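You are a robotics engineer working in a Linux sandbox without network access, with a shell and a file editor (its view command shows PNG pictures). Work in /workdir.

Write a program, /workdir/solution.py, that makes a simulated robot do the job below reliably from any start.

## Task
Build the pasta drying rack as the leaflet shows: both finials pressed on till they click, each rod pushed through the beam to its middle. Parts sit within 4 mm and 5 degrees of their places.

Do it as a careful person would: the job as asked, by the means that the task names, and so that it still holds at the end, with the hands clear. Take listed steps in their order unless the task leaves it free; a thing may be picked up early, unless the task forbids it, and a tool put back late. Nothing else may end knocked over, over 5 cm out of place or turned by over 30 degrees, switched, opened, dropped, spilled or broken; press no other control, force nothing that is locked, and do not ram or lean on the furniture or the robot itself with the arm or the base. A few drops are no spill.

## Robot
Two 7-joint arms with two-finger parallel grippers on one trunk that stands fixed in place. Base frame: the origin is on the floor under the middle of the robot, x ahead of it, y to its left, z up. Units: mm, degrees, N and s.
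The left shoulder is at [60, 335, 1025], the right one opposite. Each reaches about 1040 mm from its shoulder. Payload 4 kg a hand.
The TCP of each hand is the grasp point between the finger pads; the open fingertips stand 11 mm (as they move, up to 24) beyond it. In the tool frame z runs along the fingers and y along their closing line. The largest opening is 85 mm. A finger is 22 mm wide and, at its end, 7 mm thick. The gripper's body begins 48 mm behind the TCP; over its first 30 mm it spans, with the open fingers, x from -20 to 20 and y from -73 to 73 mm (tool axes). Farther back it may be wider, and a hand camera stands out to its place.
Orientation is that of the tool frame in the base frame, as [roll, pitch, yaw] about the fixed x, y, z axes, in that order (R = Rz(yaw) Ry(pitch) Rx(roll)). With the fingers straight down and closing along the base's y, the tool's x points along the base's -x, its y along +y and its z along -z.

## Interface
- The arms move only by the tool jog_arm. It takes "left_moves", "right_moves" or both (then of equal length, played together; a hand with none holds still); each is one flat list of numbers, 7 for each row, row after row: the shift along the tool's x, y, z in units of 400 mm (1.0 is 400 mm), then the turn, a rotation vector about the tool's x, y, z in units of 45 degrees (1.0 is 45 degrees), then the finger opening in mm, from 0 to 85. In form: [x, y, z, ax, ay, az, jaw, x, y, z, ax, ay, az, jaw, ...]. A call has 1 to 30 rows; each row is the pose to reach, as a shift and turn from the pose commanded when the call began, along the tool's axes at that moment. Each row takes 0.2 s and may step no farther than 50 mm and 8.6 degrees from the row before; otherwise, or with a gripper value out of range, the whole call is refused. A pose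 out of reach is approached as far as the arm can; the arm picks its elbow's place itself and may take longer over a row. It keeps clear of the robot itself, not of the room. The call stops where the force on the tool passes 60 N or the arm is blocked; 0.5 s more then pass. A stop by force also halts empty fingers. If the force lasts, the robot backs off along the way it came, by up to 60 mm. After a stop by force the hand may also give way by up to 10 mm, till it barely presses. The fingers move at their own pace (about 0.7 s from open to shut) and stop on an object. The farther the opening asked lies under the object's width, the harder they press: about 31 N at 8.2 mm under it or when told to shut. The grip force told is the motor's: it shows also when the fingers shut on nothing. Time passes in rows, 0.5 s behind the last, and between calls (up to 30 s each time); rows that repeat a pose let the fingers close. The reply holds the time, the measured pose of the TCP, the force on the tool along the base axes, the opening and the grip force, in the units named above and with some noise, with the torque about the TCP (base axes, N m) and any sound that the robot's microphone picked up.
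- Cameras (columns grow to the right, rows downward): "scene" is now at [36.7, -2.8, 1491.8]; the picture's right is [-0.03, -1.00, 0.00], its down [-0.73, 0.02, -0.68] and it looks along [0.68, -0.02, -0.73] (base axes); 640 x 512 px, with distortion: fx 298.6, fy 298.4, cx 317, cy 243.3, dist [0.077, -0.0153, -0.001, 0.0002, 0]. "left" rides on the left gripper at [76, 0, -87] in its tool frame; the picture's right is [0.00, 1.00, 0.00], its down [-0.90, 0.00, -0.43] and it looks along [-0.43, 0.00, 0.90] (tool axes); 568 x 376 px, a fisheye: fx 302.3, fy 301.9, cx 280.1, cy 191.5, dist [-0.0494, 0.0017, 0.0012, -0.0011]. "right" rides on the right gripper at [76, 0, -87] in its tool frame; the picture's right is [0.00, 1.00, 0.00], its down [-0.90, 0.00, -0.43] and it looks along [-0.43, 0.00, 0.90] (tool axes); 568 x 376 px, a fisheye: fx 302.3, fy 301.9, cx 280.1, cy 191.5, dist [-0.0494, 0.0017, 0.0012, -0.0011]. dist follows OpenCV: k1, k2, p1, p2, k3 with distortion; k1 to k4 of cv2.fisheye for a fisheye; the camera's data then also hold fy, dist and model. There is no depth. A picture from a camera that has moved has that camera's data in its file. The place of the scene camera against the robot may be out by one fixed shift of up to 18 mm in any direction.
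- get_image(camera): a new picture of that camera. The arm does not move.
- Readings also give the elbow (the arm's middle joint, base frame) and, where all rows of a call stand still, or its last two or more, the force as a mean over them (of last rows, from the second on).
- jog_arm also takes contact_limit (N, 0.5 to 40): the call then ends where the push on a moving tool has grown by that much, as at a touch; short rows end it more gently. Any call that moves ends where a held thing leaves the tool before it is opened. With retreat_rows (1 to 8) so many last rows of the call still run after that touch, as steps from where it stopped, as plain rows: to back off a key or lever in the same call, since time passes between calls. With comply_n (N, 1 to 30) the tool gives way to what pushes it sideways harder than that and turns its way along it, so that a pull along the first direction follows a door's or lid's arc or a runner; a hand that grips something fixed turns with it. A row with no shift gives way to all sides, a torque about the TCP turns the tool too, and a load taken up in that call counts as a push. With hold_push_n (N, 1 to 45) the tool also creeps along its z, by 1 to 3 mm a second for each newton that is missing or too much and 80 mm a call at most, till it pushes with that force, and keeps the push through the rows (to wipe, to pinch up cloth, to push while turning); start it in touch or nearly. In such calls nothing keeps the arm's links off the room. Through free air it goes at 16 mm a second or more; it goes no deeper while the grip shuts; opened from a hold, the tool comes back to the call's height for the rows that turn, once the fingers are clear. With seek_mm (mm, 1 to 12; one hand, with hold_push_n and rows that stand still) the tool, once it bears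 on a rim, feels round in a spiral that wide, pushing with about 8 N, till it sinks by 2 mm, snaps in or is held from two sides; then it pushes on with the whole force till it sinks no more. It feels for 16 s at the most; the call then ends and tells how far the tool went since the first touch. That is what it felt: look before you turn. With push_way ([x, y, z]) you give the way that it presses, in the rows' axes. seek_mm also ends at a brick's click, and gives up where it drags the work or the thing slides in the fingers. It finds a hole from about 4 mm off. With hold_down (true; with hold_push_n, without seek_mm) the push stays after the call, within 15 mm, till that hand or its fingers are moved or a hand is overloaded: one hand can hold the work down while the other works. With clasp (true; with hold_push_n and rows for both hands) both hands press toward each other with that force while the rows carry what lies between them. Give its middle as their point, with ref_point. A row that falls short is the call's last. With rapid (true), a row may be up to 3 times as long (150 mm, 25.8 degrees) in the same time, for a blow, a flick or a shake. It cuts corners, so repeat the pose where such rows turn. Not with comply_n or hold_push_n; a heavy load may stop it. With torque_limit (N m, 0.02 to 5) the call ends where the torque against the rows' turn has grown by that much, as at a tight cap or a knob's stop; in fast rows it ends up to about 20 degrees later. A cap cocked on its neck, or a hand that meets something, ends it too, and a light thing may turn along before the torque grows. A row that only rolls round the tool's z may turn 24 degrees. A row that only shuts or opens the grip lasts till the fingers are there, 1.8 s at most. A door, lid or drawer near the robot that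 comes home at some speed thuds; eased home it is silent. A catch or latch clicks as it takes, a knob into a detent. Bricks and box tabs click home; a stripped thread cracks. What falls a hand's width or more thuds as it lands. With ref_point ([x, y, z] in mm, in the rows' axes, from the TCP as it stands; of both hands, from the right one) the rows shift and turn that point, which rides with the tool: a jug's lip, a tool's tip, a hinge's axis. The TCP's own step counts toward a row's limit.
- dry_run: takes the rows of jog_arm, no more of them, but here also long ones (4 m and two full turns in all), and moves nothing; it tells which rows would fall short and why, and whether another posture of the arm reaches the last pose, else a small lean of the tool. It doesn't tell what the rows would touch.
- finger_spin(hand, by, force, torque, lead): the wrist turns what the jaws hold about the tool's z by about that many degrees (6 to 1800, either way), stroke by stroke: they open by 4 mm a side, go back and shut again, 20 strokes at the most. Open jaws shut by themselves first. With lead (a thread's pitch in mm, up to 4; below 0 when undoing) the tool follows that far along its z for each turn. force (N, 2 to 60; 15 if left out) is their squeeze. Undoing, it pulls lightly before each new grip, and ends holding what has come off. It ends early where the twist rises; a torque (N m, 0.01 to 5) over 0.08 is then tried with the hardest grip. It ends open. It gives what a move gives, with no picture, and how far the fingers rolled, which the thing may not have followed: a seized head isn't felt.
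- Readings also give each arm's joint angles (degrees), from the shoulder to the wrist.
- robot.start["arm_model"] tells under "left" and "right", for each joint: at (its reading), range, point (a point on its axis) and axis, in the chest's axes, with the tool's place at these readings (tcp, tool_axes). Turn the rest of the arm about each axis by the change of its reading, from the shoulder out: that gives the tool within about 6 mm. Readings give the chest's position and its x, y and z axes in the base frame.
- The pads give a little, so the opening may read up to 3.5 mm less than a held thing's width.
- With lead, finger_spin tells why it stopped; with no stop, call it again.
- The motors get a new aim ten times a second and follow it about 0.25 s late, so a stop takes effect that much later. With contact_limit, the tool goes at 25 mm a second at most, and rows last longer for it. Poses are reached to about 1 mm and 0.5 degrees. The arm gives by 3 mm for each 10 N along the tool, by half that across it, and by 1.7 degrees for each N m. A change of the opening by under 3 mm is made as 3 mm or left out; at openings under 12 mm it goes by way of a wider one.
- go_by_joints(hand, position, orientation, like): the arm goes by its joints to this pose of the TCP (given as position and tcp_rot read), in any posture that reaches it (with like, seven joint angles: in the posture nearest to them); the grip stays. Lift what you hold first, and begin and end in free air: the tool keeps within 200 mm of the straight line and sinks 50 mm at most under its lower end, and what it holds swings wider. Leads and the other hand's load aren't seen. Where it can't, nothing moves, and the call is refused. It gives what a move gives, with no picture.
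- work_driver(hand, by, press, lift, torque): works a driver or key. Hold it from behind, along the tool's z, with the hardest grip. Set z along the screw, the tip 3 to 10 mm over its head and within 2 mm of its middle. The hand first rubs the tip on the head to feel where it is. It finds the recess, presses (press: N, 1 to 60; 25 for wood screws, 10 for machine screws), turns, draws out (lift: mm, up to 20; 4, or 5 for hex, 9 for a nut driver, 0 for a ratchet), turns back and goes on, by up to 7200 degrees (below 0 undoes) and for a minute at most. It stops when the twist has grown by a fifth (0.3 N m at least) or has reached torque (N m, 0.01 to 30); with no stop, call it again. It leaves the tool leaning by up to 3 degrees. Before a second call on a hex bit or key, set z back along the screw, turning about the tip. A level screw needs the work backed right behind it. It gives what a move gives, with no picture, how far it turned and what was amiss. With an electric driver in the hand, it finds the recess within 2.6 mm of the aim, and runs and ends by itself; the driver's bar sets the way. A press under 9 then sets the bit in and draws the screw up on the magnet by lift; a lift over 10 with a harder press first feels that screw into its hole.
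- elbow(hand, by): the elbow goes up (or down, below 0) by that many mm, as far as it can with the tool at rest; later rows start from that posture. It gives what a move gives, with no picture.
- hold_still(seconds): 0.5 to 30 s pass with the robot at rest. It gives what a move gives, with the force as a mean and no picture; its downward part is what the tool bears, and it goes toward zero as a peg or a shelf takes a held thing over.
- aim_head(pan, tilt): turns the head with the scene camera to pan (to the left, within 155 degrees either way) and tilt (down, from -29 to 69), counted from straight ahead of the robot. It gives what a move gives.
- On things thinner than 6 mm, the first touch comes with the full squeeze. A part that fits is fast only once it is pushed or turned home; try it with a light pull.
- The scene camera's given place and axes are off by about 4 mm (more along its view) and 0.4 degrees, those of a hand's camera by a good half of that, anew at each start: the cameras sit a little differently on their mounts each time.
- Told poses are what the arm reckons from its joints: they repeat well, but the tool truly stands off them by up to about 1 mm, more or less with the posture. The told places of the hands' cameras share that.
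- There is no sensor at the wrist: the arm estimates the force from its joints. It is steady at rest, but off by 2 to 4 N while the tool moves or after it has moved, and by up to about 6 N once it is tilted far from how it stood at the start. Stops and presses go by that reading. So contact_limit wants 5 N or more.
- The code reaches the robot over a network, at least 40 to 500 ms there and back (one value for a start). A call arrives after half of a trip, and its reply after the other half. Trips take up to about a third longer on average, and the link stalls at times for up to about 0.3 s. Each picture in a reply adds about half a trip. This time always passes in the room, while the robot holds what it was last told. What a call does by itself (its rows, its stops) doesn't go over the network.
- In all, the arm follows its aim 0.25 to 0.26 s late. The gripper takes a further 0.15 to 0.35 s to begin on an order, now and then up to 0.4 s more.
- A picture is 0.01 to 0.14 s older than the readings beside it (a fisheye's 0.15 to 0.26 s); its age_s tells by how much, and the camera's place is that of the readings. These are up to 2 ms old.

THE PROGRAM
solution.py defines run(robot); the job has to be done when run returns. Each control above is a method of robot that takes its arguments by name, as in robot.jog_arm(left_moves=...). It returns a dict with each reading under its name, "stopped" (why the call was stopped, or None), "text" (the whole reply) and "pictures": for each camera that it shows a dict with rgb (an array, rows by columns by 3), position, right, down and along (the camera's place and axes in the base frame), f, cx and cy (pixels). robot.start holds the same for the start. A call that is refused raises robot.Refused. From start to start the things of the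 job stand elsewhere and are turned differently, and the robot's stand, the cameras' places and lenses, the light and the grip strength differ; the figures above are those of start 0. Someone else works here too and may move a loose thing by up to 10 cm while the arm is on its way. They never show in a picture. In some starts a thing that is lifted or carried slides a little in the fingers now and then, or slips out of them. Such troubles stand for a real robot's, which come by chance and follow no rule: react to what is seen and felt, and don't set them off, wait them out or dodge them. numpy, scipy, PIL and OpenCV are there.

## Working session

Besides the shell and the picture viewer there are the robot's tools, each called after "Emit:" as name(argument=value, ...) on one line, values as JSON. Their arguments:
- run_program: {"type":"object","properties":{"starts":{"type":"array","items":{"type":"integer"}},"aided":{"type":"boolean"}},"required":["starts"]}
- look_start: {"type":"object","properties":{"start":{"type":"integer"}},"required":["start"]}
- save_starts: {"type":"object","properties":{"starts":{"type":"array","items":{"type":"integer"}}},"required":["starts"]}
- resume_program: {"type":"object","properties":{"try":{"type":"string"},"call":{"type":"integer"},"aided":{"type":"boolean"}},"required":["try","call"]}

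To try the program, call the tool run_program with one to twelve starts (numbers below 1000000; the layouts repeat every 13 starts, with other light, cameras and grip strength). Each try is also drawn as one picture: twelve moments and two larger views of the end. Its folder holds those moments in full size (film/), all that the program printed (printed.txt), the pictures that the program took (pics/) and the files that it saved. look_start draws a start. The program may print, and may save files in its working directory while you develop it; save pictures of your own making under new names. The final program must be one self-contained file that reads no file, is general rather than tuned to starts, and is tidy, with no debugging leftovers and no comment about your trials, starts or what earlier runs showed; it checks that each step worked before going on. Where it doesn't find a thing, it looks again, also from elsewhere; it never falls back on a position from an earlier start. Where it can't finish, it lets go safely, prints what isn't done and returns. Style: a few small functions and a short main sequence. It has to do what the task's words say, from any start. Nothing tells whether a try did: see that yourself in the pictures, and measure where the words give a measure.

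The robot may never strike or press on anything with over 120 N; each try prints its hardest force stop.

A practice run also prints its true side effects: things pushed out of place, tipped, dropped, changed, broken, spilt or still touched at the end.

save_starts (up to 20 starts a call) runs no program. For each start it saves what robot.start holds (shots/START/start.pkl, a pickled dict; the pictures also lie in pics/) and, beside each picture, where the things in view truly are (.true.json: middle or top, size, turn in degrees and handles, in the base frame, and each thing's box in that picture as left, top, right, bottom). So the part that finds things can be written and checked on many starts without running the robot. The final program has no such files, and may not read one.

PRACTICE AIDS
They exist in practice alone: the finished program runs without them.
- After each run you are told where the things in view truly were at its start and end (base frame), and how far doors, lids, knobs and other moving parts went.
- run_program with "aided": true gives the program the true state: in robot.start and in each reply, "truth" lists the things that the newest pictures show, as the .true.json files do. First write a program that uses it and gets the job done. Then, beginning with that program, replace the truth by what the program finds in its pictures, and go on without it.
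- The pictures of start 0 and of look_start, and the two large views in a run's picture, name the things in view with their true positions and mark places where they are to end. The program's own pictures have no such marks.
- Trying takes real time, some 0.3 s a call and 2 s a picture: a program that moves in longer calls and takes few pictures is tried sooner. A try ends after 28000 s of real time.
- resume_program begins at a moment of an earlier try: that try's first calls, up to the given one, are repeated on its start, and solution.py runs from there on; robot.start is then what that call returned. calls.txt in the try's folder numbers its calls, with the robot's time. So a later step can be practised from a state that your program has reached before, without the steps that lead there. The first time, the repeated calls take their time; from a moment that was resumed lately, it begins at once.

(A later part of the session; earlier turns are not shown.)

```bash
cd /workdir; ls; ls dev; wc -l dev/core.py dev/parts.py dev/vision.py dev/job.py dev/act.py dev/dbg.py; cat dev/mk.sh
```

```text
dev
pics
runs
shots
solution.py
start0
act.py
ba.pkl
cam.py
core.py
dbg.py
e1.py
e10.py
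e11.py
e12.py
e2.py
e3.py
e4.py
e5.py
e6.py
e7.py
e8.py
e9.py
exp.py
h.py
inj.py
job.py
kin.py
lay.py
lg.sh
lib0.py
mk.sh
mont.py
mount0.pkl
o1.txt
o2.txt
old
parts.py
pk.py
st1.py
st2.py
st3.py
st4.py
st5.py
sv.py
t1.py
t10.py
t11.py
t12.py
t13.py
t14.py
t15.py
t16.py
t17.py
t18.py
t19.py
t2.py
t20.py
t21.py
t22.py
t23.py
t24.py
t25.py
t26.py
t27.py
t28.py
t29.py
t3.py
t30.py
t31.py
t32.py
t33.py
t34.py
t35.py
t36.py
t4.py
t40.py
t41.py
t42.py
t43.py
t44.py
t45.py
t46.py
t5.py
t6.py
t7.py
t8.py
t9.py
vision.py
  271 dev/core.py
  106 dev/parts.py
  278 dev/vision.py
  259 dev/job.py
  414 dev/act.py
   98 dev/dbg.py
 1426 total
#!/bin/sh
cd /workdir/dev && cat core.py parts.py vision.py job.py act.py dbg.py ${1:+$1.py} > ../solution.py
```

```bash
cd /workdir/dev; cat core.py parts.py
```

```text
from contextlib import suppress
from copy import copy
from functools import lru_cache, partial
from itertools import islice
from types import SimpleNamespace

import cv2
import numpy as np
from scipy import ndimage, signal
from scipy.spatial import ConvexHull
from scipy.spatial.transform import Rotation

X, Y, Z = np.eye(3)
RNG = np.random.default_rng(0)
TABLE_Z = 740.0


class Trouble(Exception):
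    """A step did not come off."""


# ---------------------------------------------------------------- poses (4 x 4 matrices, mm and degrees)

def unit(v):
    return np.asarray(v, float) / np.linalg.norm(v, axis=-1, keepdims=True)


def heading(angle):
    return np.array([np.cos(np.radians(angle)), np.sin(np.radians(angle)), 0])


def pose(at=(0, 0, 0), turn=(0, 0, 0)):
    T = np.eye(4)
    T[:3, :3], T[:3, 3] = Rotation.from_rotvec(turn, degrees=True).as_matrix(), at
    return T


def frame(at, z, x):
    T, y = pose(at), unit(np.cross(z, x))
    T[:3, :3] = np.column_stack([np.cross(y, unit(z)), y, unit(z)])
    return T


def inv(T):
    return np.linalg.inv(T)


def apply(T, points):
    return np.asarray(points, float) @ T[:3, :3].T + T[:3, 3]


def turn_of(T):
    return Rotation.from_matrix(T[:3, :3]).as_rotvec(degrees=True)


def apart(A, B):
    """The distance and the angle between two poses."""
    return np.linalg.norm(A[:3, 3] - B[:3, 3]), np.linalg.norm(turn_of(inv(A) @ B))


def box(T, size):
    return inv(T), np.asarray(size, float) / 2


def stick(a, b, width):
    return box(frame((a + b) / 2, b - a, (1, 2, 3)), (width, width, np.linalg.norm(b - a)))


def distance(points, boxes):
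    """Distance of each point from each box."""
    T, half = map(np.array, zip(*boxes))
    local = (points @ T[:, :3, :3].reshape(-1, 3).T).reshape(*points.shape[:-1], -1, 3) + T[:, :3, 3]
    out = np.abs(local) - half
    return np.linalg.norm(np.maximum(out, 0), axis=-1) + np.minimum(out.max(-1), 0)


# ---------------------------------------------------------------- an arm: its model, planning and moves

LINK_STEPS = np.linspace(0, 1, 7)[1:]
WRIST_BALLS = np.array([(0, 0, -255, 52), (0, 0, -205, 48), (0, 0, -160, 46), (0, 0, -118, 46), (70, 24, -152, 28),
                        (70, -24, -152, 28), (-45, 0, -100, 24), (81, 0, -98, 23)], float)
FINGER_BALLS = np.array([(0, s * y, z, r) for s in (1, -1) for y, z, r in ((42, -65, 36), (48, -28, 30), (25, 5, 30))])
USUAL_ANGLES = np.transpose([(-90, 90), (0, 80), (-110, 110), (30, 130), (-170, 170), (-100, 100), (-170, 170)])


def effort(a, b):
    """How far apart postures are, the joints near the shoulder counting most."""
    return np.linalg.norm(np.subtract(a, b) * (3, 3, 2, 2, 1, 1, 0.5), axis=-1)


class Arm:
    """One arm.  part: what it holds, at the pose `held` in the tool frame.  stand: its posture while the other works.
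    exits: the poses by which it can back out of where it is, last first."""

    def __init__(self, robot, side):
        self.robot, self.side, self.part, self.jaw, self.exits = robot, side, None, 85.0, []
        self.clicked = self.popped = False
        model, chest = robot.start["arm_model"][side], np.array(robot.start["chest position"])
        self.zero, self.range = np.array(model["at"]), np.array(model["range"])
        self.points, self.axes = chest + model["point"], unit(model["axis"])
        self.tool = frame(chest + model["tcp"], model["tool_axes"][2], model["tool_axes"][0])
        self.read(robot.start)

    def read(self, reply, aim=None):
        """Take in a reply.  The next rows count from self.aim: the pose aimed at, eased toward the one that came of it."""
        at, rot, self.force, self.width, self.q = (
            np.array(reply[f"{self.side}_{key}"], float) for key in ("position", "tcp_rot", "force", "width", "joint angles"))
        self.pose, self.reply = pose(at, Rotation.from_euler("xyz", rot, degrees=True).as_rotvec(degrees=True)), reply
        self.aim = self.pose if aim is None or reply["stopped"] else aim
        miss = inv(self.aim) @ self.pose
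        if np.linalg.norm(miss[:3, 3]) < 3:
            self.aim = self.aim @ pose(miss[:3, 3] / 4, turn_of(miss) / 4)
        heard = str(reply.get("heard"))
        self.clicked = (self.clicked or "snap" in heard) and "pop" not in heard
        self.popped = self.popped or "pop" in heard
        if self.part:
            self.part.pose = self.pose @ self.held
            if self.width < min(self.part.kind.size) - 6:
                self.part = None
                raise Trouble(f"the {self.side} hand has lost its part")

    def forward(self, q):
        """Tool place and axes, and the joints' places and axes, for rows of joint angles."""
        R, shift, points, axes = np.tile(np.eye(3), (len(q), 1, 1)), np.zeros((len(q), 3)), [], []
        for point, axis, angle in zip(self.points, self.axes, np.radians(q - self.zero).T):
            points.append(R @ point + shift)
            axes.append(R @ axis)
            R = R @ Rotation.from_rotvec(np.outer(angle, axis)).as_matrix()
            shift = points[-1] - R @ point
        return R @ self.tool[:3, 3] + shift, R @ self.tool[:3, :3], np.stack(points, 1), np.stack(axes, 1)

    def solve(self, T, q, steps):
        """Damped least squares from each row of q toward the tool pose T; gives the angles and what is left."""
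        for _ in range(steps):
            at, R, points, axes = self.forward(q)
            miss = np.hstack([T[:3, 3] - at, 300 * Rotation.from_matrix(T[:3, :3] @ R.transpose(0, 2, 1)).as_rotvec()])
            J = np.concatenate([np.cross(axes, at[:, None] - points), 300 * axes], 2)
            step = np.degrees(J @ np.linalg.solve(J.transpose(0, 2, 1) @ J + 300 * np.eye(6), miss[..., None]))[..., 0]
            q = np.clip(q + step / np.maximum(1, np.abs(step).max(1, keepdims=True) / 30), *self.range.T)
        return q, np.linalg.norm(miss, axis=1)

    def balls(self, q, hand=True):
        """Balls that hold the arm, with or without its fingers and load, for rows of joint angles."""
        at, R, points, _ = self.forward(q)
        local = np.vstack([WRIST_BALLS, FINGER_BALLS]) if hand else WRIST_BALLS
        if hand and self.part:
            size = np.array(self.part.kind.size)
            line = np.outer(np.linspace(-0.5, 0.5, 12), size - size.min())
            local = np.vstack([local, np.column_stack([apply(self.held, line), np.full(12, 0.7 * size.min())])])
        links = [points[:, a, None] + LINK_STEPS[:, None] * (points[:, b] - points[:, a])[:, None] for a, b in ((1, 3), (3, 5))]
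        centres = np.concatenate(links + [at[:, None] + local[:, :3] @ R.transpose(0, 2, 1)], 1)
        return centres, np.concatenate([np.full(6, 65), np.full(6, 58), local[:, 3]])

    def room(self, q, boxes, other, hand=True):
        """Free room in mm from the arm to each box and to the other arm in a posture, for rows of joint angles."""
        centres, radii = self.balls(q, hand)
        (others,), other_radii = self.other.balls(other[None], hand)
        between = (np.linalg.norm(centres[:, :, None] - others, axis=-1) - other_radii).min(-1) - 10
        return (np.dstack([distance(centres, boxes), between]) - radii[:, None]).min(1)

    def posture(self, poses, boxes, onward=None):
        """Cost and joint angles of the best posture at poses[0] from which straight moves reach the other poses.

        The way to it should be short and free; if a load is then to be carried to an onward posture, that way instead."""
        if not all(250 < np.linalg.norm(apply(T, -310 * Z) - self.points[1]) < 735 for T in poses):
            return np.inf, None
        near, haste = self.q if onward is None else onward, 0.06 if onward is None and not self.part else 0.15
        first, miss = self.solve(poses[0], np.vstack([near, RNG.uniform(*USUAL_ANGLES, (70, 7))]), 22)
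        first = q = first[miss < 1]
        if not len(q):
            return np.inf, None
        room, slack = self.room(q, boxes, self.other.stand).min(1), np.full(len(q), 30.0)
        for T in poses:
            q, miss = self.solve(T, q, 6)
            room = np.minimum(room, self.room(q, boxes, self.other.stand, hand=False).min(1) + 5)
            slack = np.minimum(slack, np.minimum(q - self.range[:, 0], self.range[:, 1] - q).min(1) - 99 * (miss > 1))
        cost = haste * np.abs(first - near).sum(1) + 0.1 * (30 - slack) ** 2 + 0.02 * np.maximum(45 - room, 0) ** 2
        cost += 0.03 * np.maximum(1250 - self.forward(q)[2][:, 3, 2], 0)
        between = self.room(np.linspace(near, first, 6).reshape(-1, 7), boxes, self.other.stand).min(1).reshape(6, -1)
        cost += (between[0].clip(max=10) - between.min(0)).clip(0, 60)
        cost[(slack < 10) | (room < 12)] = np.inf
        return cost.min(), first[cost.argmin()]

    def route(self, goal, boxes):
        """Postures from here to goal, joined by free straight ways in joint space (two random trees, then short cuts)."""
        ends = np.array([self.q, goal])
        tight = self.room(ends, boxes, self.other.q).clip(max=10) - 4

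        def advance(a, b):
            q = np.linspace(a, b, int(effort(a, b) / 5) + 2)
            need = (tight + 0.3 * np.linalg.norm(q[:, None] - ends, axis=-1, keepdims=True)).min(1).clip(max=30)
            free = (self.room(q, boxes, self.other.q) >= need).all(1)
            return b if free.all() else q[int(0.8 * free.argmin())]

        trees, target = ([[ends[0]]], [[ends[1]]]), ends[1]
        for attempt in range(1500):
            for tree in trees[::(-1) ** attempt]:
                way = tree[effort(np.array([way[-1] for way in tree]), target).argmin()]
                aim, target = target, advance(way[-1], target)
                tree.append(way + [target])
            if target is aim:
                break
            target = ends[0] + RNG.uniform() * (ends[1] - ends[0]) + RNG.normal(0, min(12 + attempt / 10, 45), 7)
            target = target.clip(self.range[:, 0] + 10, self.range[:, 1] - 10)
            target[3] = max(target[3], 30)
        else:
            raise Trouble(f"the {self.side} arm finds no free way")
        way = trees[0][-1] + trees[1][-1][-2::-1]
        for attempt in range(120):
            i, k = np.sort(RNG.choice(len(way) - 1, 2))
            a, b = (way[n] + share * (way[n + 1] - way[n]) for n, share in zip((i, k), RNG.uniform(-0.5, 1.5, 2).clip(0, 1)))
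            short = way[:i + 1] + [a, b] + way[k + 1:]
            short = np.array([way[0]] + [q for before, q in zip(short, short[1:]) if effort(before, q) > 0.01])
            if i < k and (effort(short[1:], short[:-1]) + 15).sum() < (effort(way[1:], way[:-1]) + 15).sum() and advance(a, b) is b:
                way = list(short)
        return way

    def travel(self, goal, boxes):
        """Go through free air to these joint angles."""
        for attempt in range(6):
            way = self.route(goal, boxes)
            try:
                for a, b in zip(way, way[1:]):
                    pieces = int(np.abs((b - a) / (50, 50, 60, 60, 90, 70, 180)).max()) + 1 + attempt
                    for q in np.linspace(a, b, pieces + 1)[1:]:
                        self.swing(q)
                return
            except self.robot.Refused:
                continue
        raise Trouble(f"the {self.side} arm finds no way")

    def swing(self, q):
        (at,), (R,), _, _ = self.forward(q[None])
        rot = Rotation.from_matrix(R).as_euler("xyz", degrees=True)
        self.read(self.robot.go_by_joints(hand=self.side, position=at.tolist(), orientation=rot.tolist(), like=q.tolist()))
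        if self.reply["stopped"]:
            raise Trouble(self.reply["stopped"])

    def move(self, T=None, jaw=None, step=30.0, rest=0, **options):
        """Straight move to T; true if it was not stopped."""
        T = self.aim if T is None else T
        way = inv(self.aim) @ T
        row = np.concatenate([way[:3, 3] / 400, turn_of(way) / 45])
        count = int(max(np.linalg.norm(row[:3]) * 400 / step, np.linalg.norm(row[3:]) * 45 / 7)) + 1
        self.jaw = self.jaw if jaw is None else float(jaw)
        shares = np.concatenate([np.linspace(0, 1, min(count, 30 - rest) + 1)[1:], np.ones(rest)])
        rows = [float(v) for share in shares for v in (*row * share, self.jaw)]
        self.read(self.robot.jog_arm(**{self.side + "_moves": rows}, **options), T)
        return not self.reply["stopped"]

    def go(self, T, **options):
        """A straight move that has to arrive."""
        if not self.move(T, **options) or apart(T, self.pose)[0] > 4:
            raise Trouble(f"the {self.side} hand was held up: {self.reply['stopped']}")

    def grasp(self, part, T):
        """Shut the fingers on a part for which T is the tool's pose."""
        opening = self.jaw
        self.move(jaw=0)
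        if abs(self.width - min(part.kind.size)) > 4.5:
            self.release(opening)
            raise Trouble(f"the fingers missed the {part.kind.name}")
        self.part, self.held = part, inv(T) @ part.pose

    def release(self, opening):
        self.part = None
        self.move(jaw=opening)

    def back_out(self):
        while self.exits:
            self.move(self.exits.pop(), step=15)


# ---------------------------------------------------------------- shapes: convex solids, in each part's own frame

class Solid:
    """A convex body: its faces, and marks along its edges with the two faces that meet there."""

    def __init__(self, corners, hides=True):
        hull, marks = ConvexHull(corners), []
        self.corners, self.hides, self.faces = hull.points, hides, np.unique(hull.equations.round(5), axis=0)
        for i, k in np.ndindex(hull.neighbors.shape):
            one, two = hull.equations[[i, hull.neighbors[i, k]], :3]
            if i < hull.neighbors[i, k] and one @ two < 0.9999:
                a, b = hull.points[np.delete(hull.simplices[i], k)]
                count = int(np.linalg.norm(b - a) / 4) + 1
                marks += [(a + (b - a) * (n + 0.5) / count, (b - a) / count, one, two) for n in range(count)]
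        self.marks = np.array(marks)

    def covers(self, eye, points):
        """Which of the points this body hides from the eye."""
        start = self.faces[:, :3] @ eye + self.faces[:, 3] + 0.3
        change = (points - eye) @ self.faces[:, :3].T
        share = -start / np.where(change == 0, 1e-9, change)
        return np.where(change < 0, share, 0).max(1) < np.where(change >= 0, share, 1).min(1).clip(max=1)


def block(at, size, hides=True):
    return Solid(np.add(at, (np.array(list(np.ndindex(2, 2, 2))) - 0.5) * size), hides)


def lathe(at, axis, profile, hides=True):
    """A turned body from pairs of (place along the axis, diameter)."""
    rings = [d / 2 * heading(angle) + h * Z for h, d in profile for angle in range(0, 360, 15)]
    return Solid(apply(frame(at, axis, Y), rings), hides)


@lru_cache
def fingers(opening):
    tip = 11 + 13 * np.sqrt(1 - min(opening / 86, 1) ** 2)
    return [block((0, side * (opening / 2 + np.mean(y)), tip + np.mean(z)), (2 * x, np.ptp(y), np.ptp(z))) for side in (1, -1)
            for x, y, z in ((11, (0, 7), (-40, 0)), (9, (7, 13), (-40, -6)), (16, (3, 24), (-62, -40)), (19, (14, 48), (-70, -44)))
            ] + [block((0, 0, -60), (42, 80, 28))]


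PAD = ((11.9, 43.65, -25), (11.9, 43.65, 6.5), (7.4, 43.45, 12.8), (-7.6, 42.75, 11.2), (-10.6, 42.65, 8.2), (-10.6, 42.65, -26.5))
FINGERTIP = np.array([(11.3, 18.5), (7.4, 24), (-7.4, 24), (-11.3, 18.5)])
OPEN_PADS = SimpleNamespace(solids=[Solid([(x, side * (y + t), z) for x, y, z in PAD for t in (0, 0.02)]) for side in (1, -1)])


# ---------------------------------------------------------------- the parts of the rack
#
# lying: the pose in which it lies on the table, its length along x.  lead: the axis along which the hand leans.
# flips, turns: the turns that leave it the same, for taking it up and for seating it.  spins: other ways the hand may face.
# grips: (place along lead, lean of the hand, cost).  way, gap: how and from how far it goes into its seat.

def variant(kind, **changes):
    return SimpleNamespace(**vars(kind) | changes)


SPAN, HOLES = 150.0, 33.0 * np.arange(3.5, -4, -1)
BASE = SimpleNamespace(
    name="base", size=(110, 350, 27), lying=pose((0, 0, 13.5), -90 * Z),
    solids=[block((0, 0, 1.2), (109.6, 350, 24.6))] + [block((0, y, 13.5), (19, 19, 0.02), False) for y in (SPAN, -SPAN)])
UPRIGHT = SimpleNamespace(
    name="upright", size=(28, 28, 215), lying=frame((0, 0, 14), -X, -Z), lead=-Z, way=-Z, gap=29, off=60,
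    solids=[block((0, 0, -11.5), (27.9, 27.9, 150)), block((0, 0, -97), (18, 18, 21)),
            lathe((0, 0, 63.5), Z, ((0, 12), (41.5, 12), (44, 8)))],
    flips=[0 * Z], spins=[180], turns=[angle * Z for angle in (0, 90, -90)],
    grips=[(-15, 45, 0), (-15, 32, 15), (-20, 55, 15), (-35, 15, 50)])
BEAM = SimpleNamespace(
    name="beam", size=(28, 350, 30), lying=pose((0, 0, 15), 90 * Z), lead=-Y, way=-Z, gap=54, off=110,
    solids=[block((0, 0, 0), (28, 350, 30))] + [lathe((0, y, 0), X, ((-14, 12.6), (14, 12.6)), False) for y in HOLES]
    + [lathe((0, y, 0), Z, ((-15, 13), (15, 13)), False) for y in (SPAN, -SPAN)],
    flips=[0 * Z, 180 * Z], spins=[], turns=[0 * Z, 180 * Z], grips=[(-10, 45, 0), (-10, 30, 15), (-10, 10, 30)])
FINIAL = SimpleNamespace(
    name="finial", size=(28, 28, 28), lying=pose((0, 0, 14)), lead=X, way=-Z, gap=22, off=60,
    solids=[lathe((0, 0, 0), Z, ((-14, 27.6), (3.5, 27.8), (9.3, 24.6), (12.3, 15), (13.5, 2))),
            lathe((0, 0, -14), Z, ((0, 12.6), (0.02, 12.6)), False)],
    flips=[angle * Z for angle in range(0, 360, 20)], spins=[], turns=[angle * Z for angle in range(-80, 81, 20)],
    grips=[(0, 35, 0), (0, 48, 15), (0, 20, 20)])
ROD = SimpleNamespace(
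    name="rod", size=(200, 12, 12), lying=pose((0, 0, 16)), lead=X, way=X, gap=124, off=60,
    solids=[lathe((0, 0, 0), X, ((-99.6, 9.5), (-98.1, 12), (98.1, 12), (99.6, 9.5)))],
    flips=[0 * Z, 180 * Z], spins=[], turns=[angle * X for angle in (0, 15, -15, 30, -30)],
    grips=[(-72, 54, 0), (-72, 47, 15), (54, 45, 60), (55, 25, 60), (57, 8, 70)])

# How else a part may lie once it has fallen; and what may be mistaken for it, with the move that takes it there.
TIPPED_BEAM = variant(BEAM, lying=pose((0, 0, 14), 90 * Z) @ pose(turn=90 * Y), flips=[0 * X, 180 * X], spins=[180])
TIPPED_FINIAL = variant(FINIAL, lying=UPRIGHT.lying, lead=-Z, flips=[0 * Z], spins=[90, 180, 270],
                        grips=[(-10, 45, 0), (-10, 56, 15), (-12, 32, 15), (-6, 15, 40), (-3, 0, 60)])
UPTURNED_FINIAL = variant(FINIAL, lying=pose((0, 0, 13.5), 180 * X), grips=[])
BARE_ROD = variant(ROD, lying=pose(6 * Z))
LOOK_ALIKES = {"base": [], "upright": [(UPRIGHT, pose(23 * X, 180 * Z))], "beam": [(TIPPED_BEAM, pose())], "rod": [(BARE_ROD, pose())],
               "finial": [(UPTURNED_FINIAL, pose())] + [(TIPPED_FINIAL, pose(turn=yaw * Z)) for yaw in range(0, 360, 15)]}

# The leaflet's steps in order, each with its seat in the base's frame (x away from the robot, y along the base).
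STEPS = ([(UPRIGHT, pose((0, y, 100))) for y in (SPAN, -SPAN)] + [(BEAM, pose((0, 0, 178.5)))]
         + [(FINIAL, pose((0, y, 207.5))) for y in (SPAN, -SPAN)] + [(ROD, pose((0, y, 178.5))) for y in HOLES])


class Part:
    """A part and its pose.  lie: its kind, or the variant for how it lies.  seat: its pose in the rack, once it is built in.
    fast: false while it has yet to be pressed till it clicks."""

    def __init__(self, kind, at, seat=None):
        self.kind, self.lie, self.pose, self.seat, self.fast = kind, kind, at, seat, True
```

```bash
cd /workdir/dev; cat vision.py
```

```text
# ---------------------------------------------------------------- pictures

CELL = 2.5
CONTRAST = np.array([(0.33, 3, 0), (0.33, -3, 1.5), (0.33, 0, -1.5)])
LYING, TURNED, ASKEW = (4, 4, 1, 0.2, 0.2, 2), (4, 4, 1, 0.2, 0.2, 6), (4, 4, 6, 5, 5, 3)


class View:
    """A picture with its camera, at a pose known better than told; `parts` lists what may hide things in it."""

    def __init__(self, picture, at=None, parts=()):
        self.rgb = cv2.GaussianBlur(picture["rgb"].astype(np.float32), (0, 0), 0.6)
        self.pose = frame(picture["position"], picture["along"], picture["right"]) if at is None else at
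        self.focal, self.middle = np.array([picture["f"], picture["fy"]]), np.array([picture["cx"], picture["cy"]])
        self.dist, self.fisheye, self.parts = picture["dist"], picture["model"] == "fisheye", parts

    def pixels(self, points):
        p, k = apply(inv(self.pose), points), self.dist
        radius = np.hypot(p[..., :1], p[..., 1:2]) + 1e-9
        angle, way = np.arctan2(radius, p[..., 2:]), p[..., :2] / radius
        if self.fisheye:
            flat = way * angle * np.polyval([*k[::-1], 1], angle ** 2)
        else:
            r, slant = np.tan(np.minimum(angle, 1.1)), np.array([k[3], k[2]])
            flat = way * r * np.polyval([k[4], k[1], k[0], 1], r * r) + r * r * (slant + 2 * way * (way @ slant)[..., None])
        return np.where(angle < 0.98, flat * self.focal + self.middle, -999)

    def colours(self, pixels):
        """Colours at these pixels; not a number outside the picture."""
        return cv2.remap(self.rgb, pixels.astype(np.float32), None, cv2.INTER_LINEAR, borderValue=(np.nan,) * 3)

    def tints(self, grid):
        """Redness, yellowness and brightness (as logarithms) at a grid of points."""
        red, green, blue = np.log(self.colours(self.pixels(grid)) + 8).transpose(2, 0, 1)
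        return np.array([red - green, green - blue, red])

    def outline(self, parts, move=np.eye(4)):
        """The visible edge marks of parts that are moved together: their places and their steps along the edge."""
        poses, points, steps = {part: part.pose for part in self.parts} | {part: move @ part.pose for part in parts}, [], []
        for part in parts:
            marks = np.concatenate([solid.marks for solid in part.kind.solids])
            facing = np.einsum("nij,nj->ni", marks[:, 2:], unit(apply(inv(poses[part]), self.pose[:3, 3]) - marks[:, 0]))
            sharp = np.einsum("ni,ni->n", marks[:, 2], marks[:, 3]) < 0.3
            marks = marks[(facing.prod(1) < 0) | (sharp & (facing.min(1) > 0.15))]
            points.append(apply(poses[part], marks[:, 0]))
            steps.append(marks[:, 1] @ poses[part][:3, :3].T)
        points, steps = np.vstack(points), np.vstack(steps)
        seen = np.isfinite(self.colours(self.pixels(points)[None])[0, :, 0])
        for part, T in poses.items():
            eye, local = apply(inv(T), self.pose[:3, 3]), apply(inv(T), points)
            for solid in part.kind.solids:
                if solid.hides:
                    seen &= ~solid.covers(eye, local)
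        return points[seen], steps[seen]

    def edges(self, points, steps, reach):
        """Edge strength along each mark's normal, in half pixels from -reach to reach; and the normals."""
        at = self.pixels(points)
        along = unit(self.pixels(points + 0.01 * steps) - at + 1e-9)
        normal = along[:, ::-1] * (1, -1)
        line = at[:, None] + np.arange(-reach - 0.5, reach + 1, 0.5)[:, None] * normal[:, None]
        colour = np.mean([self.colours(line + side * along[:, None]) for side in (-1.5, 0, 1.5)], 0)
        return np.nan_to_num(np.linalg.norm((colour[:, 2:] - colour[:, :-2]) @ CONTRAST, axis=-1)), normal

    def support(self, part, move):
        """How well the picture bears out a part so moved: its outline counts for it where an edge is, else against."""
        points, steps = self.outline([part], move)
        if not len(points):
            return 0.0
        strength = self.edges(points, steps, 1)[0].max(1)
        return (strength / (strength + 15) - 0.35) @ np.linalg.norm(self.pixels(points + steps) - self.pixels(points), axis=1).clip(0, 20)

    def closeness(self, part, move):
        """How exactly the outline of a part so moved lies on edges, from 0 to 1."""
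        points, steps = self.outline([part], move)
        if not len(points):
            return 0.0
        offset, height = nearest_peak(self.edges(points, steps, 3)[0])
        return np.mean((height > 6) / (1 + (offset / 0.7) ** 2))

    def without(self, parts):
        """This view with the outlines of known parts blanked out."""
        view = copy(self)
        view.rgb, view.parts = self.rgb.copy(), [*self.parts, *parts]
        for at in self.pixels(view.outline(parts)[0]).round().astype(int):
            cv2.circle(view.rgb, at.tolist(), 2, (np.nan,) * 3, -1)
        return view

    def fit(self, parts, slack, pivot=None):
        """The small move of some parts by which their edges come to match the picture, and the share of them that do.

        slack: how far they may be off (mm and degrees) along and about the axes of pivot."""
        pivot = pose(parts[0].pose[:3, 3]) if pivot is None else pivot
        slack, change = np.array(slack, float), np.zeros(6)
        nudges = [pivot @ pose(*nudge.reshape(2, 3)) @ inv(pivot) for nudge in 0.01 * np.eye(6)]
        for turn, reach in enumerate((40, 12, 3, 3, 3, 3, 3, 3)):
            points, steps = self.outline(parts, pivot @ pose(*change.reshape(2, 3)) @ inv(pivot))
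            if len(points) < 12:
                return np.eye(4), 0.0
            at, (strength, normal) = self.pixels(points), self.edges(points, steps, reach)
            slope = np.array([((self.pixels(apply(M, points)) - at) * normal).sum(1) for M in nudges]).T
            slope, prior = np.where(np.abs(slope) < 1, 100 * slope, 0), np.diag(slack ** -2)
            length = np.linalg.norm(self.pixels(points + 0.01 * steps) - at, axis=1).clip(0, 0.05) / 0.05
            worth = length * (slope @ inv(slope.T * length @ slope + prior) * slope).sum(1)
            worth = worth / worth.sum() + length / length.sum()
            if turn < 2:
                change = best_vote(strength, slope, worth / 2, change, slack, slack / (1, 4)[turn])
                continue
            offset, height = nearest_peak(strength)
            weight = length * height / (height + 12) / (1 + (offset / max(3 / turn, 0.5)) ** 2) ** 2
            change = change + np.linalg.solve(slope.T * weight @ slope + prior, slope.T * weight @ offset - prior @ change)
        return pivot @ pose(*change.reshape(2, 3)) @ inv(pivot), np.average((np.abs(offset) < 1.2) & (height > 6), weights=worth)


def best_vote(strength, slope, weight, change, slack, spread):
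    """Search the changes of a pose, coarse to fine, for the one that puts most marks on an edge."""
    votes, middle = strength / (strength + 15), strength.shape[1] // 2
    trials = change + RNG.normal(0, spread, (2500, 6)) * (np.arange(2500) > 0)[:, None]
    for blur in (5, 3, 2, 1):
        soft = ndimage.gaussian_filter1d(ndimage.maximum_filter1d(votes, blur, axis=1), blur, axis=1)
        index = (middle + 0.5 + 2 * (trials - change) @ slope.T).clip(0, 2 * middle).astype(int)
        score = soft[np.arange(len(soft)), index] @ weight - 0.004 * ((trials / slack) ** 2).sum(1)
        best, spread = trials[np.argsort(-score)[:30]], spread / 2.5
        trials = np.vstack([best, np.repeat(best, 30, 0) + RNG.normal(0, spread / 2, (900, 6))])
    return best[0]


def nearest_peak(strength):
    """Offset in pixels and height of the edge that each mark most likely belongs to."""
    before, here, after = strength[:, :-2], strength[:, 1:-1], strength[:, 2:]
    offset = (np.arange(here.shape[1]) - here.shape[1] // 2 + (after - before) / (2 * np.maximum(2 * here - before - after, 1e-6))) / 2
    height = here * (here > before) * (here >= after) * (before * after > 0)
    pick = np.arange(len(here)), (height / (1 + offset ** 2 / 2)).argmax(1)
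    return np.where(height[pick] > 0, offset[pick], 9), height[pick]


def grid(xs, ys, z):
    return np.stack(np.meshgrid(xs, ys, [z], indexing="ij"), -1)[:, :, 0]


def find_table(views):
    """The frame of the green table: at its front right corner, x across it and y along it."""
    plane, points = grid(np.arange(-400, 1600, 5), np.arange(-1000, 1600, 5), TABLE_Z), []
    for view in views:
        red, yellow, _ = ndimage.gaussian_filter(view.tints(plane), (0, 1, 1))
        patches, _ = ndimage.label(ndimage.binary_opening((yellow - red > 0.24) & (red < 0), iterations=2))
        points += list(plane[(patches > 0) & (np.bincount(patches.ravel())[patches] > 300)])
    if len(points) < 8000:
        return None
    points = np.array(points)
    yaw = min(np.arange(-80, 80, 0.25), key=lambda angle: np.ptp(points @ heading(angle)))
    local = apply(pose(turn=-yaw * Z), points)
    return pose(turn=yaw * Z) @ pose(local.min(0) * (1, 1, 0)) if abs(np.ptp(local[:, 0]) - 715) < 40 else None


def colour_map(views, plane, red):
    """How much like a red finial, or else like light wood, each point of a plane looks, over all the views."""
    total, weight = 0, 1e-6
    for view in views:
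        tints = view.tints(plane)
        green = (tints[0] < np.nanpercentile(tints[0], 30)) & (tints[2] > np.nanpercentile(tints[2], 25))
        redness, yellow, bright = np.nan_to_num(tints - np.median(tints[:, green], 1)[:, None, None], nan=-1)
        likeness = ((redness - yellow - 0.35) / 0.25).clip(0, 1)
        if not red:
            likeness = np.minimum.reduce([(redness - 0.12) / 0.14, yellow / 0.1, (bright + 0.15) / 0.35, 1 - likeness]).clip(0, 1)
        seen = (bright > -0.8) * (400 / np.linalg.norm(plane - view.pose[:3, 3], axis=-1)) ** 4
        total, weight = total + seen * likeness, weight + seen
    return (total / weight).astype(np.float32)


def footprint(kind, T, shape):
    """A part at pose T as seen from above, on a map with cells of CELL mm."""
    image = np.zeros(shape, np.uint8)
    for solid in kind.solids:
        cv2.fillConvexPoly(image, cv2.convexHull((apply(T, solid.corners)[:, 1::-1] * 16 / CELL).astype(np.int32)), 1, shift=4)
    return image > 0


def slopes(image):
    """The edges in an image as complex numbers, up to 1 in size, that turn twice as fast as an edge does."""
    down, across = np.gradient(image, axis=(0, 1))
    change = np.nan_to_num(down + 1j * across)
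    return (change ** 2).sum(-1) / ((np.abs(change) ** 2).sum(-1) + 100)


def edge_map(views, plane):
    """The edges on a plane, over all the views."""
    total, weight = 0, 1e-6
    for view in views:
        colours = view.colours(view.pixels(plane))
        seen = (colours[..., 0] > 60) * (400 / np.linalg.norm(plane - view.pose[:3, 3], axis=-1)) ** 6
        total, weight = total + seen * slopes(colours @ CONTRAST), weight + seen
    return total / weight


def settled(lie, ground, others):
    """The pose in which a part comes to rest above a place on the table, where other parts may lie under it."""
    along, tilts = np.linspace(-0.47, 0.47, 25) * max(lie.size), np.linspace(-0.4, 0.4, 81) * (max(lie.size) > 100)
    below = [box(part.pose, part.kind.size) for part in others if part.pose[2, 3] < TABLE_Z + 25] + [box(ground, (999, 999, 0))]
    heights = ((distance(apply(ground, grid(along, [0], 0) + np.outer(range(35), Z)), below).min(-1) < 0.1) * range(35)).max(1)
    lifts = (heights - np.outer(tilts, along)).max(1)
    best = (lifts + np.abs(tilts)).argmin()
    return ground @ pose(lifts[best] * Z, -np.degrees(tilts[best]) * Y) @ lie.lying


def refine(view, part, doubt):
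    """Fit a loose part to a picture as it is thought to lie, and with some doubt in each other way that it may lie.
    The best is kept; gives the share of its edges that match."""
    ground = frame((*part.pose[:2, 3], TABLE_Z), Z, part.pose[:3, :3] @ part.lie.lying[0, :3])
    others, fits = [other for other in view.parts if other is not part], []
    guesses = [(0, part.lie, part.pose, LYING), (doubt + 0.07, part.lie, part.pose, ASKEW)]
    guesses += [(doubt, lie, settled(lie, ground @ T, others), TURNED) for lie, T in [(part.kind, pose()), *LOOK_ALIKES[part.kind.name]]]
    for handicap, lie, part.pose, slack in guesses:
        move, share = view.fit([part], slack)
        fits.append(((share + view.closeness(part, move)) / 2 - handicap, share, lie, move @ part.pose))
    _, share, part.lie, part.pose = max(fits, key=lambda fit: fit[0])
    return share


def borne_out(views, part, doubt):
    """Fit a part to the view that shows most of it; gives the share of its edges that match."""
    view = max(views, key=lambda view: len(view.outline([part])[0]) / np.linalg.norm((view.pose - part.pose)[:3, 3]))
    return refine(view, part, doubt) * (len(view.outline([part])[0]) > max(part.kind.size) / 4)


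def table_map(table, height):
    return apply(table, grid(np.arange(0, 650, CELL), np.arange(0, 1200, CELL), TABLE_Z + height))


def match(image, pattern):
    """The mean of image times pattern, with the pattern laid on each place; both may be complex."""
    return signal.correlate(image, pattern / np.abs(pattern).sum(), "same", "fft").real


def candidates(table, kind, rate, least):
    """Likely parts of a kind with their scores, best first.  rate: how well a footprint suits each place on the table's map."""
    half, yaws = int(max(kind.size) / 2 / CELL) + 10, range(0, 360 if kind is UPRIGHT else 180, 3)
    scores = [rate(footprint(kind, pose((half * CELL, half * CELL, 0), yaw * Z) @ kind.lying, (2 * half + 1,) * 2)) for yaw in yaws]
    score, best = np.max(scores, 0), np.argmax(scores, 0)
    while score.max() > least:
        cell = np.unravel_index(score.argmax(), score.shape)
        T = pose((cell[0] * CELL, cell[1] * CELL, TABLE_Z), yaws[best[cell]] * Z) @ kind.lying
        yield score[cell], Part(kind, table @ T)
        score[ndimage.binary_dilation(footprint(kind, T, score.shape), iterations=5)] = 0


def search(views, table, kind, known):
    """Parts of a kind that stand out from the table by their colour, apart from the known ones."""
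    image = colour_map(views, table_map(table, kind.lying[2, 3] + min(kind.size) / 4), kind is FINIAL)
    for part in known:
        if part.pose[2, 3] < TABLE_Z + 40:
            image[ndimage.binary_dilation(footprint(part.kind, inv(table) @ part.pose, image.shape), iterations=2)] = 0

    def rate(inside):
        return match(image, inside) - match(image, np.abs(ndimage.distance_transform_edt(~inside) - 4) < 2.1)

    yield from (part for _, part in islice(candidates(table, kind, rate, 0.35), 13) if borne_out(views, part, 0.1) > 0.7)


def search_fallen(views, table, kind, known):
    """A part that lies on or against the known ones, or over the table's edge: by the edges that they do not account for."""
    blanked, wider, found = [view.without(known) for view in views], table @ pose(-40 * CELL * X), []
    for height in (27, 14, 0):
        plane = table_map(wider, height + min(kind.size) - 3)
        image, edges = colour_map(views, plane, kind is FINIAL), edge_map(blanked, plane)

        def rate(inside):
            rim = slopes(ndimage.gaussian_filter(60.0 * inside, 0.7)[..., None])
            return match(image, inside) * match(edges, rim) * (np.arange(len(image)) > 40)[:, None]

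        for score, part in islice(candidates(wider, kind, rate, 0.2), 4):
            part.pose = pose(height * Z) @ part.pose
            share = borne_out(blanked, part, -0.04)
            found += [(score + share, part)] * bool(share > 0.55)
    if found:
        yield max(found, key=lambda pair: pair[0])[1]
```

```bash
cd /workdir/dev; cat job.py
```

```text
# ---------------------------------------------------------------- the workplace

BRANCHES = (((-399, 52, 1355), (-219, 199, 1267)), ((-345, 36, 1422), (-134, 152, 1455)), ((-345, 36, 1422), (-209, 103, 1626)),
            ((-304, 2, 968), (-132, 120, 935)), ((-304, 2, 968), (-82, 15, 1030)), ((-345, 36, 1422), (-519, -43, 1100)))
SURVEY = (((230, 910), (230, 590), (230, 270)), ((110, 750), (110, 430), (380, 430), (380, 750)), ((230, 1100), (230, 100)))


def furniture(table):
    """Boxes to keep out of: the table, the wall, the leaflets, other people's things, the plant and the robot's head."""
    zones = ((pose((357, 1300, 640)), (715, 2600, 200)), (pose((800, 1000, 1300)), (300, 3000, 1200)),
             (pose((405, 1450, 740), 20 * Y) @ pose((150, 0, 140)), (300, 2300, 300)), (pose((357, 1900, 800)), (715, 1400, 140)))
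    return ([box(table @ T, size) for T, size in zones] + [stick(*apply(table, ends), 50) for ends in BRANCHES]
            + [box(pose((-30, 0, 1200)), (140, 140, 900)), box(pose((0, 0, 1530)), (260, 260, 200))])


def cheapest(options, price, usual=25):
    """Of (cost so far, ...) options, the one for which that cost and price(...) come to the least; with its plan."""
    best = np.inf, None
    for cost, *option in sorted(options, key=lambda option: option[0]):
        if cost + usual < best[0]:
            more, plan = price(*option)
            best = min(best, (cost + more, plan), key=lambda pair: pair[0])
    return best


class Cell:
    """The robot and what it knows of the table: the loose parts, and the built ones from the base on."""

    def __init__(self, robot):
        self.robot, self.loose, self.built, self.setbacks = robot, [], [], 0
        self.arms = left, right = Arm(robot, "left"), Arm(robot, "right")
        left.other, right.other, left.stand, right.stand = right, left, left.q, right.q
        self.table = self.locate_table()
        self.fixed = furniture(self.table)
        for arm in self.arms:
            self.calibrate(arm, robot.start["pictures"][arm.side])
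            arm.home = arm.stand = self.resting_posture(arm)

    def locate_table(self):
        views, (pan, tilt) = [View(self.robot.start["pictures"]["scene"])], self.robot.start["head pan, tilt"]
        for turn in (-25, 25, -50):
            self.robot.aim_head(pan=pan + turn, tilt=45)
            self.robot.hold_still(seconds=0.5)
            views.append(View(self.robot.get_image(camera="scene")["pictures"]["scene"]))
            table = find_table(views)
            if table is not None:
                return table
        raise Trouble("the table is not in sight")

    def calibrate(self, arm, picture):
        """Find the pose of the hand's camera in the tool frame, from the open finger pads in its picture."""
        view = View(picture)
        move, share = view.fit([Part(OPEN_PADS, arm.pose)], (3, 3, 3, 0.1, 0.1, 0.1), arm.pose)
        arm.camera = inv(move @ arm.pose if share > 0.6 else arm.pose) @ view.pose

    def boxes(self, *but):
        return self.fixed + [box(part.pose, part.kind.size) for part in self.loose + self.built if part not in but]

    def opening(self, T, kind, *but):
        """The opening that leaves the fingers at T most room between a part and its neighbours; and a cost if that is little."""
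        def room(play):
            marks = np.concatenate([solid.marks[::2, 0] for solid in fingers(min(kind.size) + 2 * play)])
            return min(play, distance(apply(T, marks), self.boxes(*but)[len(self.fixed):]).min()) + 0.1 * play

        most, play = max((room(play), play) for play in (3, 4, 6, 8))
        return min(kind.size) + 2 * play, np.inf if most < 1.8 else 8 * max(4.4 - most, 0)

    def reach(self, arm, poses, onward=None):
        cost, q = arm.posture(poses, self.boxes(), onward)
        return cost, SimpleNamespace(arm=arm, q=q, poses=poses)

    def travel(self, arm, q):
        """Bring an arm to a posture, once the other one is out of its way."""
        boxes = self.boxes() + [box(self.table @ pose((357, 1300, 740)), (715, 2600, 70))]
        if np.abs(arm.other.q - arm.other.stand).max() > 15:
            arm.other.travel(arm.other.stand, boxes)
        arm.travel(q, boxes)

    def resting_posture(self, arm):
        """A posture near the arm's own, with the hand on its own side and away from the work."""
        work, options = apply(self.table, (300, 590, 1030)), []
        for shift in grid(range(-300, 201, 100), range(-300, 301, 100), 0).reshape(-1, 3):
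            at = arm.pose[:3, 3] * (1, 1, 0) + shift + 1030 * Z
            cost = 0.3 * max(540 - np.linalg.norm(at - work), 0) + 0.15 * max(380 - at[1] * np.sign(arm.points[1, 1]), 0)
            options.append((cost + 0.1 * np.linalg.norm(shift), arm, [frame(at, -Z, arm.pose[:3, 0])]))
        plan = cheapest(options, self.reach)[1]
        return plan.q if plan else arm.q

    def look(self, arm):
        arm.read(self.robot.hold_still(seconds=0.5), arm.aim)
        hands = [Part(SimpleNamespace(solids=fingers(round(float(a.width)))), a.pose) for a in self.arms]
        held = [a.part for a in self.arms if a.part]
        picture = self.robot.get_image(camera=arm.side)["pictures"][arm.side]
        return View(picture, arm.pose @ arm.camera, hands + held + self.loose + self.built)

    def face(self, spot, arms, yaw=0, lean=0):
        """Bring a hand's camera to bear on a spot, from about this way; gives the arm, if any gets there."""
        options = [(abs(turn) / 3 + abs(tilt - lean) + 0.05 * np.linalg.norm(spot[:3, 3] - arm.points[1]), arm,
                    [spot @ pose(turn=(yaw + turn) * Z) @ pose(turn=-tilt * Y) @ frame((-70, 0, 310), -Z, -X)])
                   for arm in arms for turn in (0, 20, -20, 40, -40, 60, -60) for tilt in (0, 15, 30, 45)]
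        plan = cheapest(options, self.reach)[1]
        if plan:
            self.travel(plan.arm, plan.q)
            if not plan.arm.part and plan.arm.jaw < 85:
                plan.arm.move(jaw=85)
            return plan.arm

    def place_rack(self, T):
        """Note that the base is at T; the built parts go with it."""
        self.rack = T
        for part in self.built:
            part.pose = T @ part.seat

    def gather(self, views, finder):
        """Add to the loose parts those that a finder sees in these views; true if none is missing then."""
        known = self.loose + self.built + [arm.part for arm in self.arms if arm.part]
        for kind in (BEAM, UPRIGHT, FINIAL, ROD):
            count = sum(step[0] is kind for step in STEPS) - sum(part.kind is kind for part in known)
            self.loose += islice(finder(views, self.table, kind, self.loose + self.built), count)
        return len(self.loose + self.built) + sum(bool(arm.part) for arm in self.arms) > len(STEPS)

    def survey(self):
        """Look over the table, from more places if need be, until the base and every loose part are found."""
        views = []
        for spots in SURVEY:
            self.loose = []
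            for spot in spots:
                arm = self.face(self.table @ pose((*spot, TABLE_Z + 30)), self.arms)
                views += [self.look(arm)] if arm else []
            for base in islice(search(views, self.table, BASE, []), 1):
                self.built = self.built or [Part(BASE, base.pose, np.eye(4))]
                self.place_rack(base.pose @ pose(turn=180 * Z * (base.pose[:3, 0] @ self.table[:3, 0] < 0)))
            if self.gather(views, search):
                return
        if not self.built:
            raise Trouble("the base is not in sight")
        self.gather(views, search_fallen)


# ---------------------------------------------------------------- choosing part, hand and grip

ROD_STARTED = 95.0
ROLLS = (0, 12, -12, 24, -24)


def taking(at, kind, grip):
    """Tool poses for a grip on a part that lies at this pose: arriving, hovering, gripping and lifted."""
    (place, lean, spin), up = grip, at[:3, :3] @ kind.lying[2, :3]
    lead = apply(pose(turn=spin * up), at[:3, :3] @ kind.lead)
    T = frame(at[:3, 3] + place * lead + 13.5 * up, -up, lead) @ pose(turn=lean * Y)
    lowest = apply(T, [(x, side * (min(kind.size) / 2 + 11), z) for x, z in FINGERTIP for side in (1, -1)])[:, 2].min()
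    floor = max(at[2, 3] + place * lead[2] - kind.lying[2, 3], TABLE_Z)
    T = pose(max(floor + 1.3 - lowest, 0) * up) @ T
    return [pose(50 * up) @ T @ pose(-50 * Z), pose(38 * up) @ T, T, pose(90 * Z) @ T]


def short_of_home(kind, held):
    """How far before its seat a grip has to leave a part: a rod held by its front can only be started."""
    return ROD_STARTED if kind is ROD and inv(held)[0, 3] > 0 else 0


def seating(kind, held, seat):
    """Tool poses for seating a held part: standing off, before the seat, home, and drawn back."""
    before, home = (seat @ pose(-short * kind.way) @ inv(held) for short in (kind.gap, short_of_home(kind, held)))
    return [before @ pose(-kind.off * Z), before, home, home @ pose(-110 * Z)]


def plan_seating(cell, arm, kind, held, seat):
    def price(turn):
        poses = seating(kind, held, cell.rack @ seat @ pose(turn=turn))
        cost, plan = cell.reach(arm, poses)
        plan.seat = seat @ pose(turn=turn)
        return cost + (cost < np.inf and cell.opening(poses[2], kind)[1]), plan

    return cheapest([(np.linalg.norm(turn) % 180 / 4, turn) for turn in kind.turns], price)


def laid(part):
    """How a part is to lie when it is put down."""
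    return BARE_ROD if part.kind is ROD else TIPPED_FINIAL if part.lie is UPTURNED_FINIAL else part.lie


def plan_laying(cell, arm, part, held):
    """The best free place before the rack to lay a held part, such that it is easy to take up for its seat."""
    line, options = np.outer(np.linspace(-0.5, 0.5, 15), X) * max(part.kind.size) + 10 * Z, []
    tool = min((pose(turn=turn * X) @ pose(-laid(part).lying[:3, 3]) @ laid(part).lying @ inv(held) for turn in (0, 180)), key=lambda T: T[2, 2])
    for x, y, yaw in RNG.uniform((50, 350, -95), (280, 850, 95), (600, 3)):
        ground = pose((x, y, TABLE_Z), yaw * Z)
        room = distance(apply(cell.table @ ground, line), cell.boxes(part)[1:]).min(initial=apply(ground, line)[:, 0].min())
        T = cell.table @ ground @ pose(laid(part).lying[:3, 3]) @ tool
        if room > 28 and T[2, 2] < -0.3:
            options.append((2 * max(70 - room, 0) + abs(yaw) / 3 + 150 * max(-T[:3, 2] @ cell.table[:3, 0], 0), arm, [pose(90 * Z) @ T, T]))
    return cheapest(sorted(options, key=lambda option: option[0])[:20], cell.reach)


def grips_for(part, seat):
    """Cost, flip, roll and grip of each way to take up a part for a seat, or with no seat, to lay it elsewhere."""
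    lie, rolls = part.lie, ROLLS if part.kind is ROD or seat is None else [0]
    plain = {(int(share * (max(lie.size) - 28) - lean / 4), lean, 60 * abs(share) + abs(lean))
             for share in (0, 0.25, -0.25)[:1 if part.kind is FINIAL else 3] for lean in (0, -20, 25, 45)}
    return [(cost + 2 * abs(roll), pose(turn=flip), pose(turn=roll * lie.lead), (place, lean, spin))
            for place, lean, cost in (plain if seat is None else lie.grips) for flip in lie.flips for roll in rolls
            for spin in [0] + lie.spins * (seat is None or part.kind is BEAM)]


def plan_taking(cell, kind, seat):
    """The best way to take up a part of a kind.  What has fallen or lies in the rack's way goes first, else the leftmost;
    after setbacks the choice is varied."""
    onward, options = {}, []

    def price(arm, part, at, roll, grip):
        poses = taking(at @ roll, part.lie, grip)
        held, cramp = inv(poses[2]) @ at @ roll, cell.opening(poses[2], kind, part)[1]
        key = arm, id(part.lie), grip
        if cramp < np.inf and key not in onward:
            onward[key] = plan_carrying(cell, arm, part, held, seat)
        if cramp == np.inf or not onward[key][1]:
            return np.inf, None
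        cost, plan = cell.reach(arm, poses, onward[key][1].q)
        plan.part, plan.at, plan.roll, plan.grip = part, at, roll, grip
        return cramp + cost + onward[key][0], plan

    for part in (part for part in cell.loose if part.kind is kind):
        y = apply(inv(cell.rack), part.pose[:3, 3])[1]
        rank = -0.2 * y - 200 * (kind is ROD and abs(y) < 210) - 200 * (abs(part.pose[2, 3] - TABLE_Z - kind.lying[2, 3]) > 5)
        options += [(rank + cost + RNG.uniform(0, 30 * cell.setbacks), arm, part, part.pose @ flip, roll, grip)
                    for arm in cell.arms for cost, flip, roll, grip in grips_for(part, seat)]
    return cheapest(options, price, 65)[1]


def cross_grip(giver):
    """The pose, in the beam's frame, of the hand that takes it from the giver: across it, on its top and bottom."""
    side = np.sign(giver.points[1, 1])
    return frame((-4 * side, -45, 0), side * X, Y)


def plan_offer(cell, giver, held):
    """The best way to hold the beam out between the hands, rolled so that both come at it from above."""
    roll = pose(turn=45 * Y * np.sign(giver.points[1, 1]))

    def price(at):
        cost, plan = cell.reach(giver, [at @ inv(held), at @ inv(held) @ pose(-90 * Z)])
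        return cost + cell.reach(giver.other, [at @ cross_grip(giver) @ pose(-back * Z) for back in (120, 0)])[0], plan

    return cheapest([(abs(y) / 5 + abs(yaw - 90), pose((x, y, z), yaw * Z) @ roll)
                     for x in (560, 640) for y in (0, 80, -80) for z in (950, 1050) for yaw in (90, 110, 70)], price, 60)


def plan_carrying(cell, arm, part, held, seat):
    """What it costs to seat a part so held, and the plan for where it goes first; the beam may change hands on the way."""
    if seat is None:
        return plan_laying(cell, arm, part, held)
    cost, plan = plan_seating(cell, arm, part.kind, held, seat)
    if part.lie is BEAM and not plan:
        cost, plan = plan_offer(cell, arm, held)
        cost += 150 + plan_seating(cell, arm.other, BEAM, inv(cross_grip(arm)), seat)[0]
    return cost, plan
```

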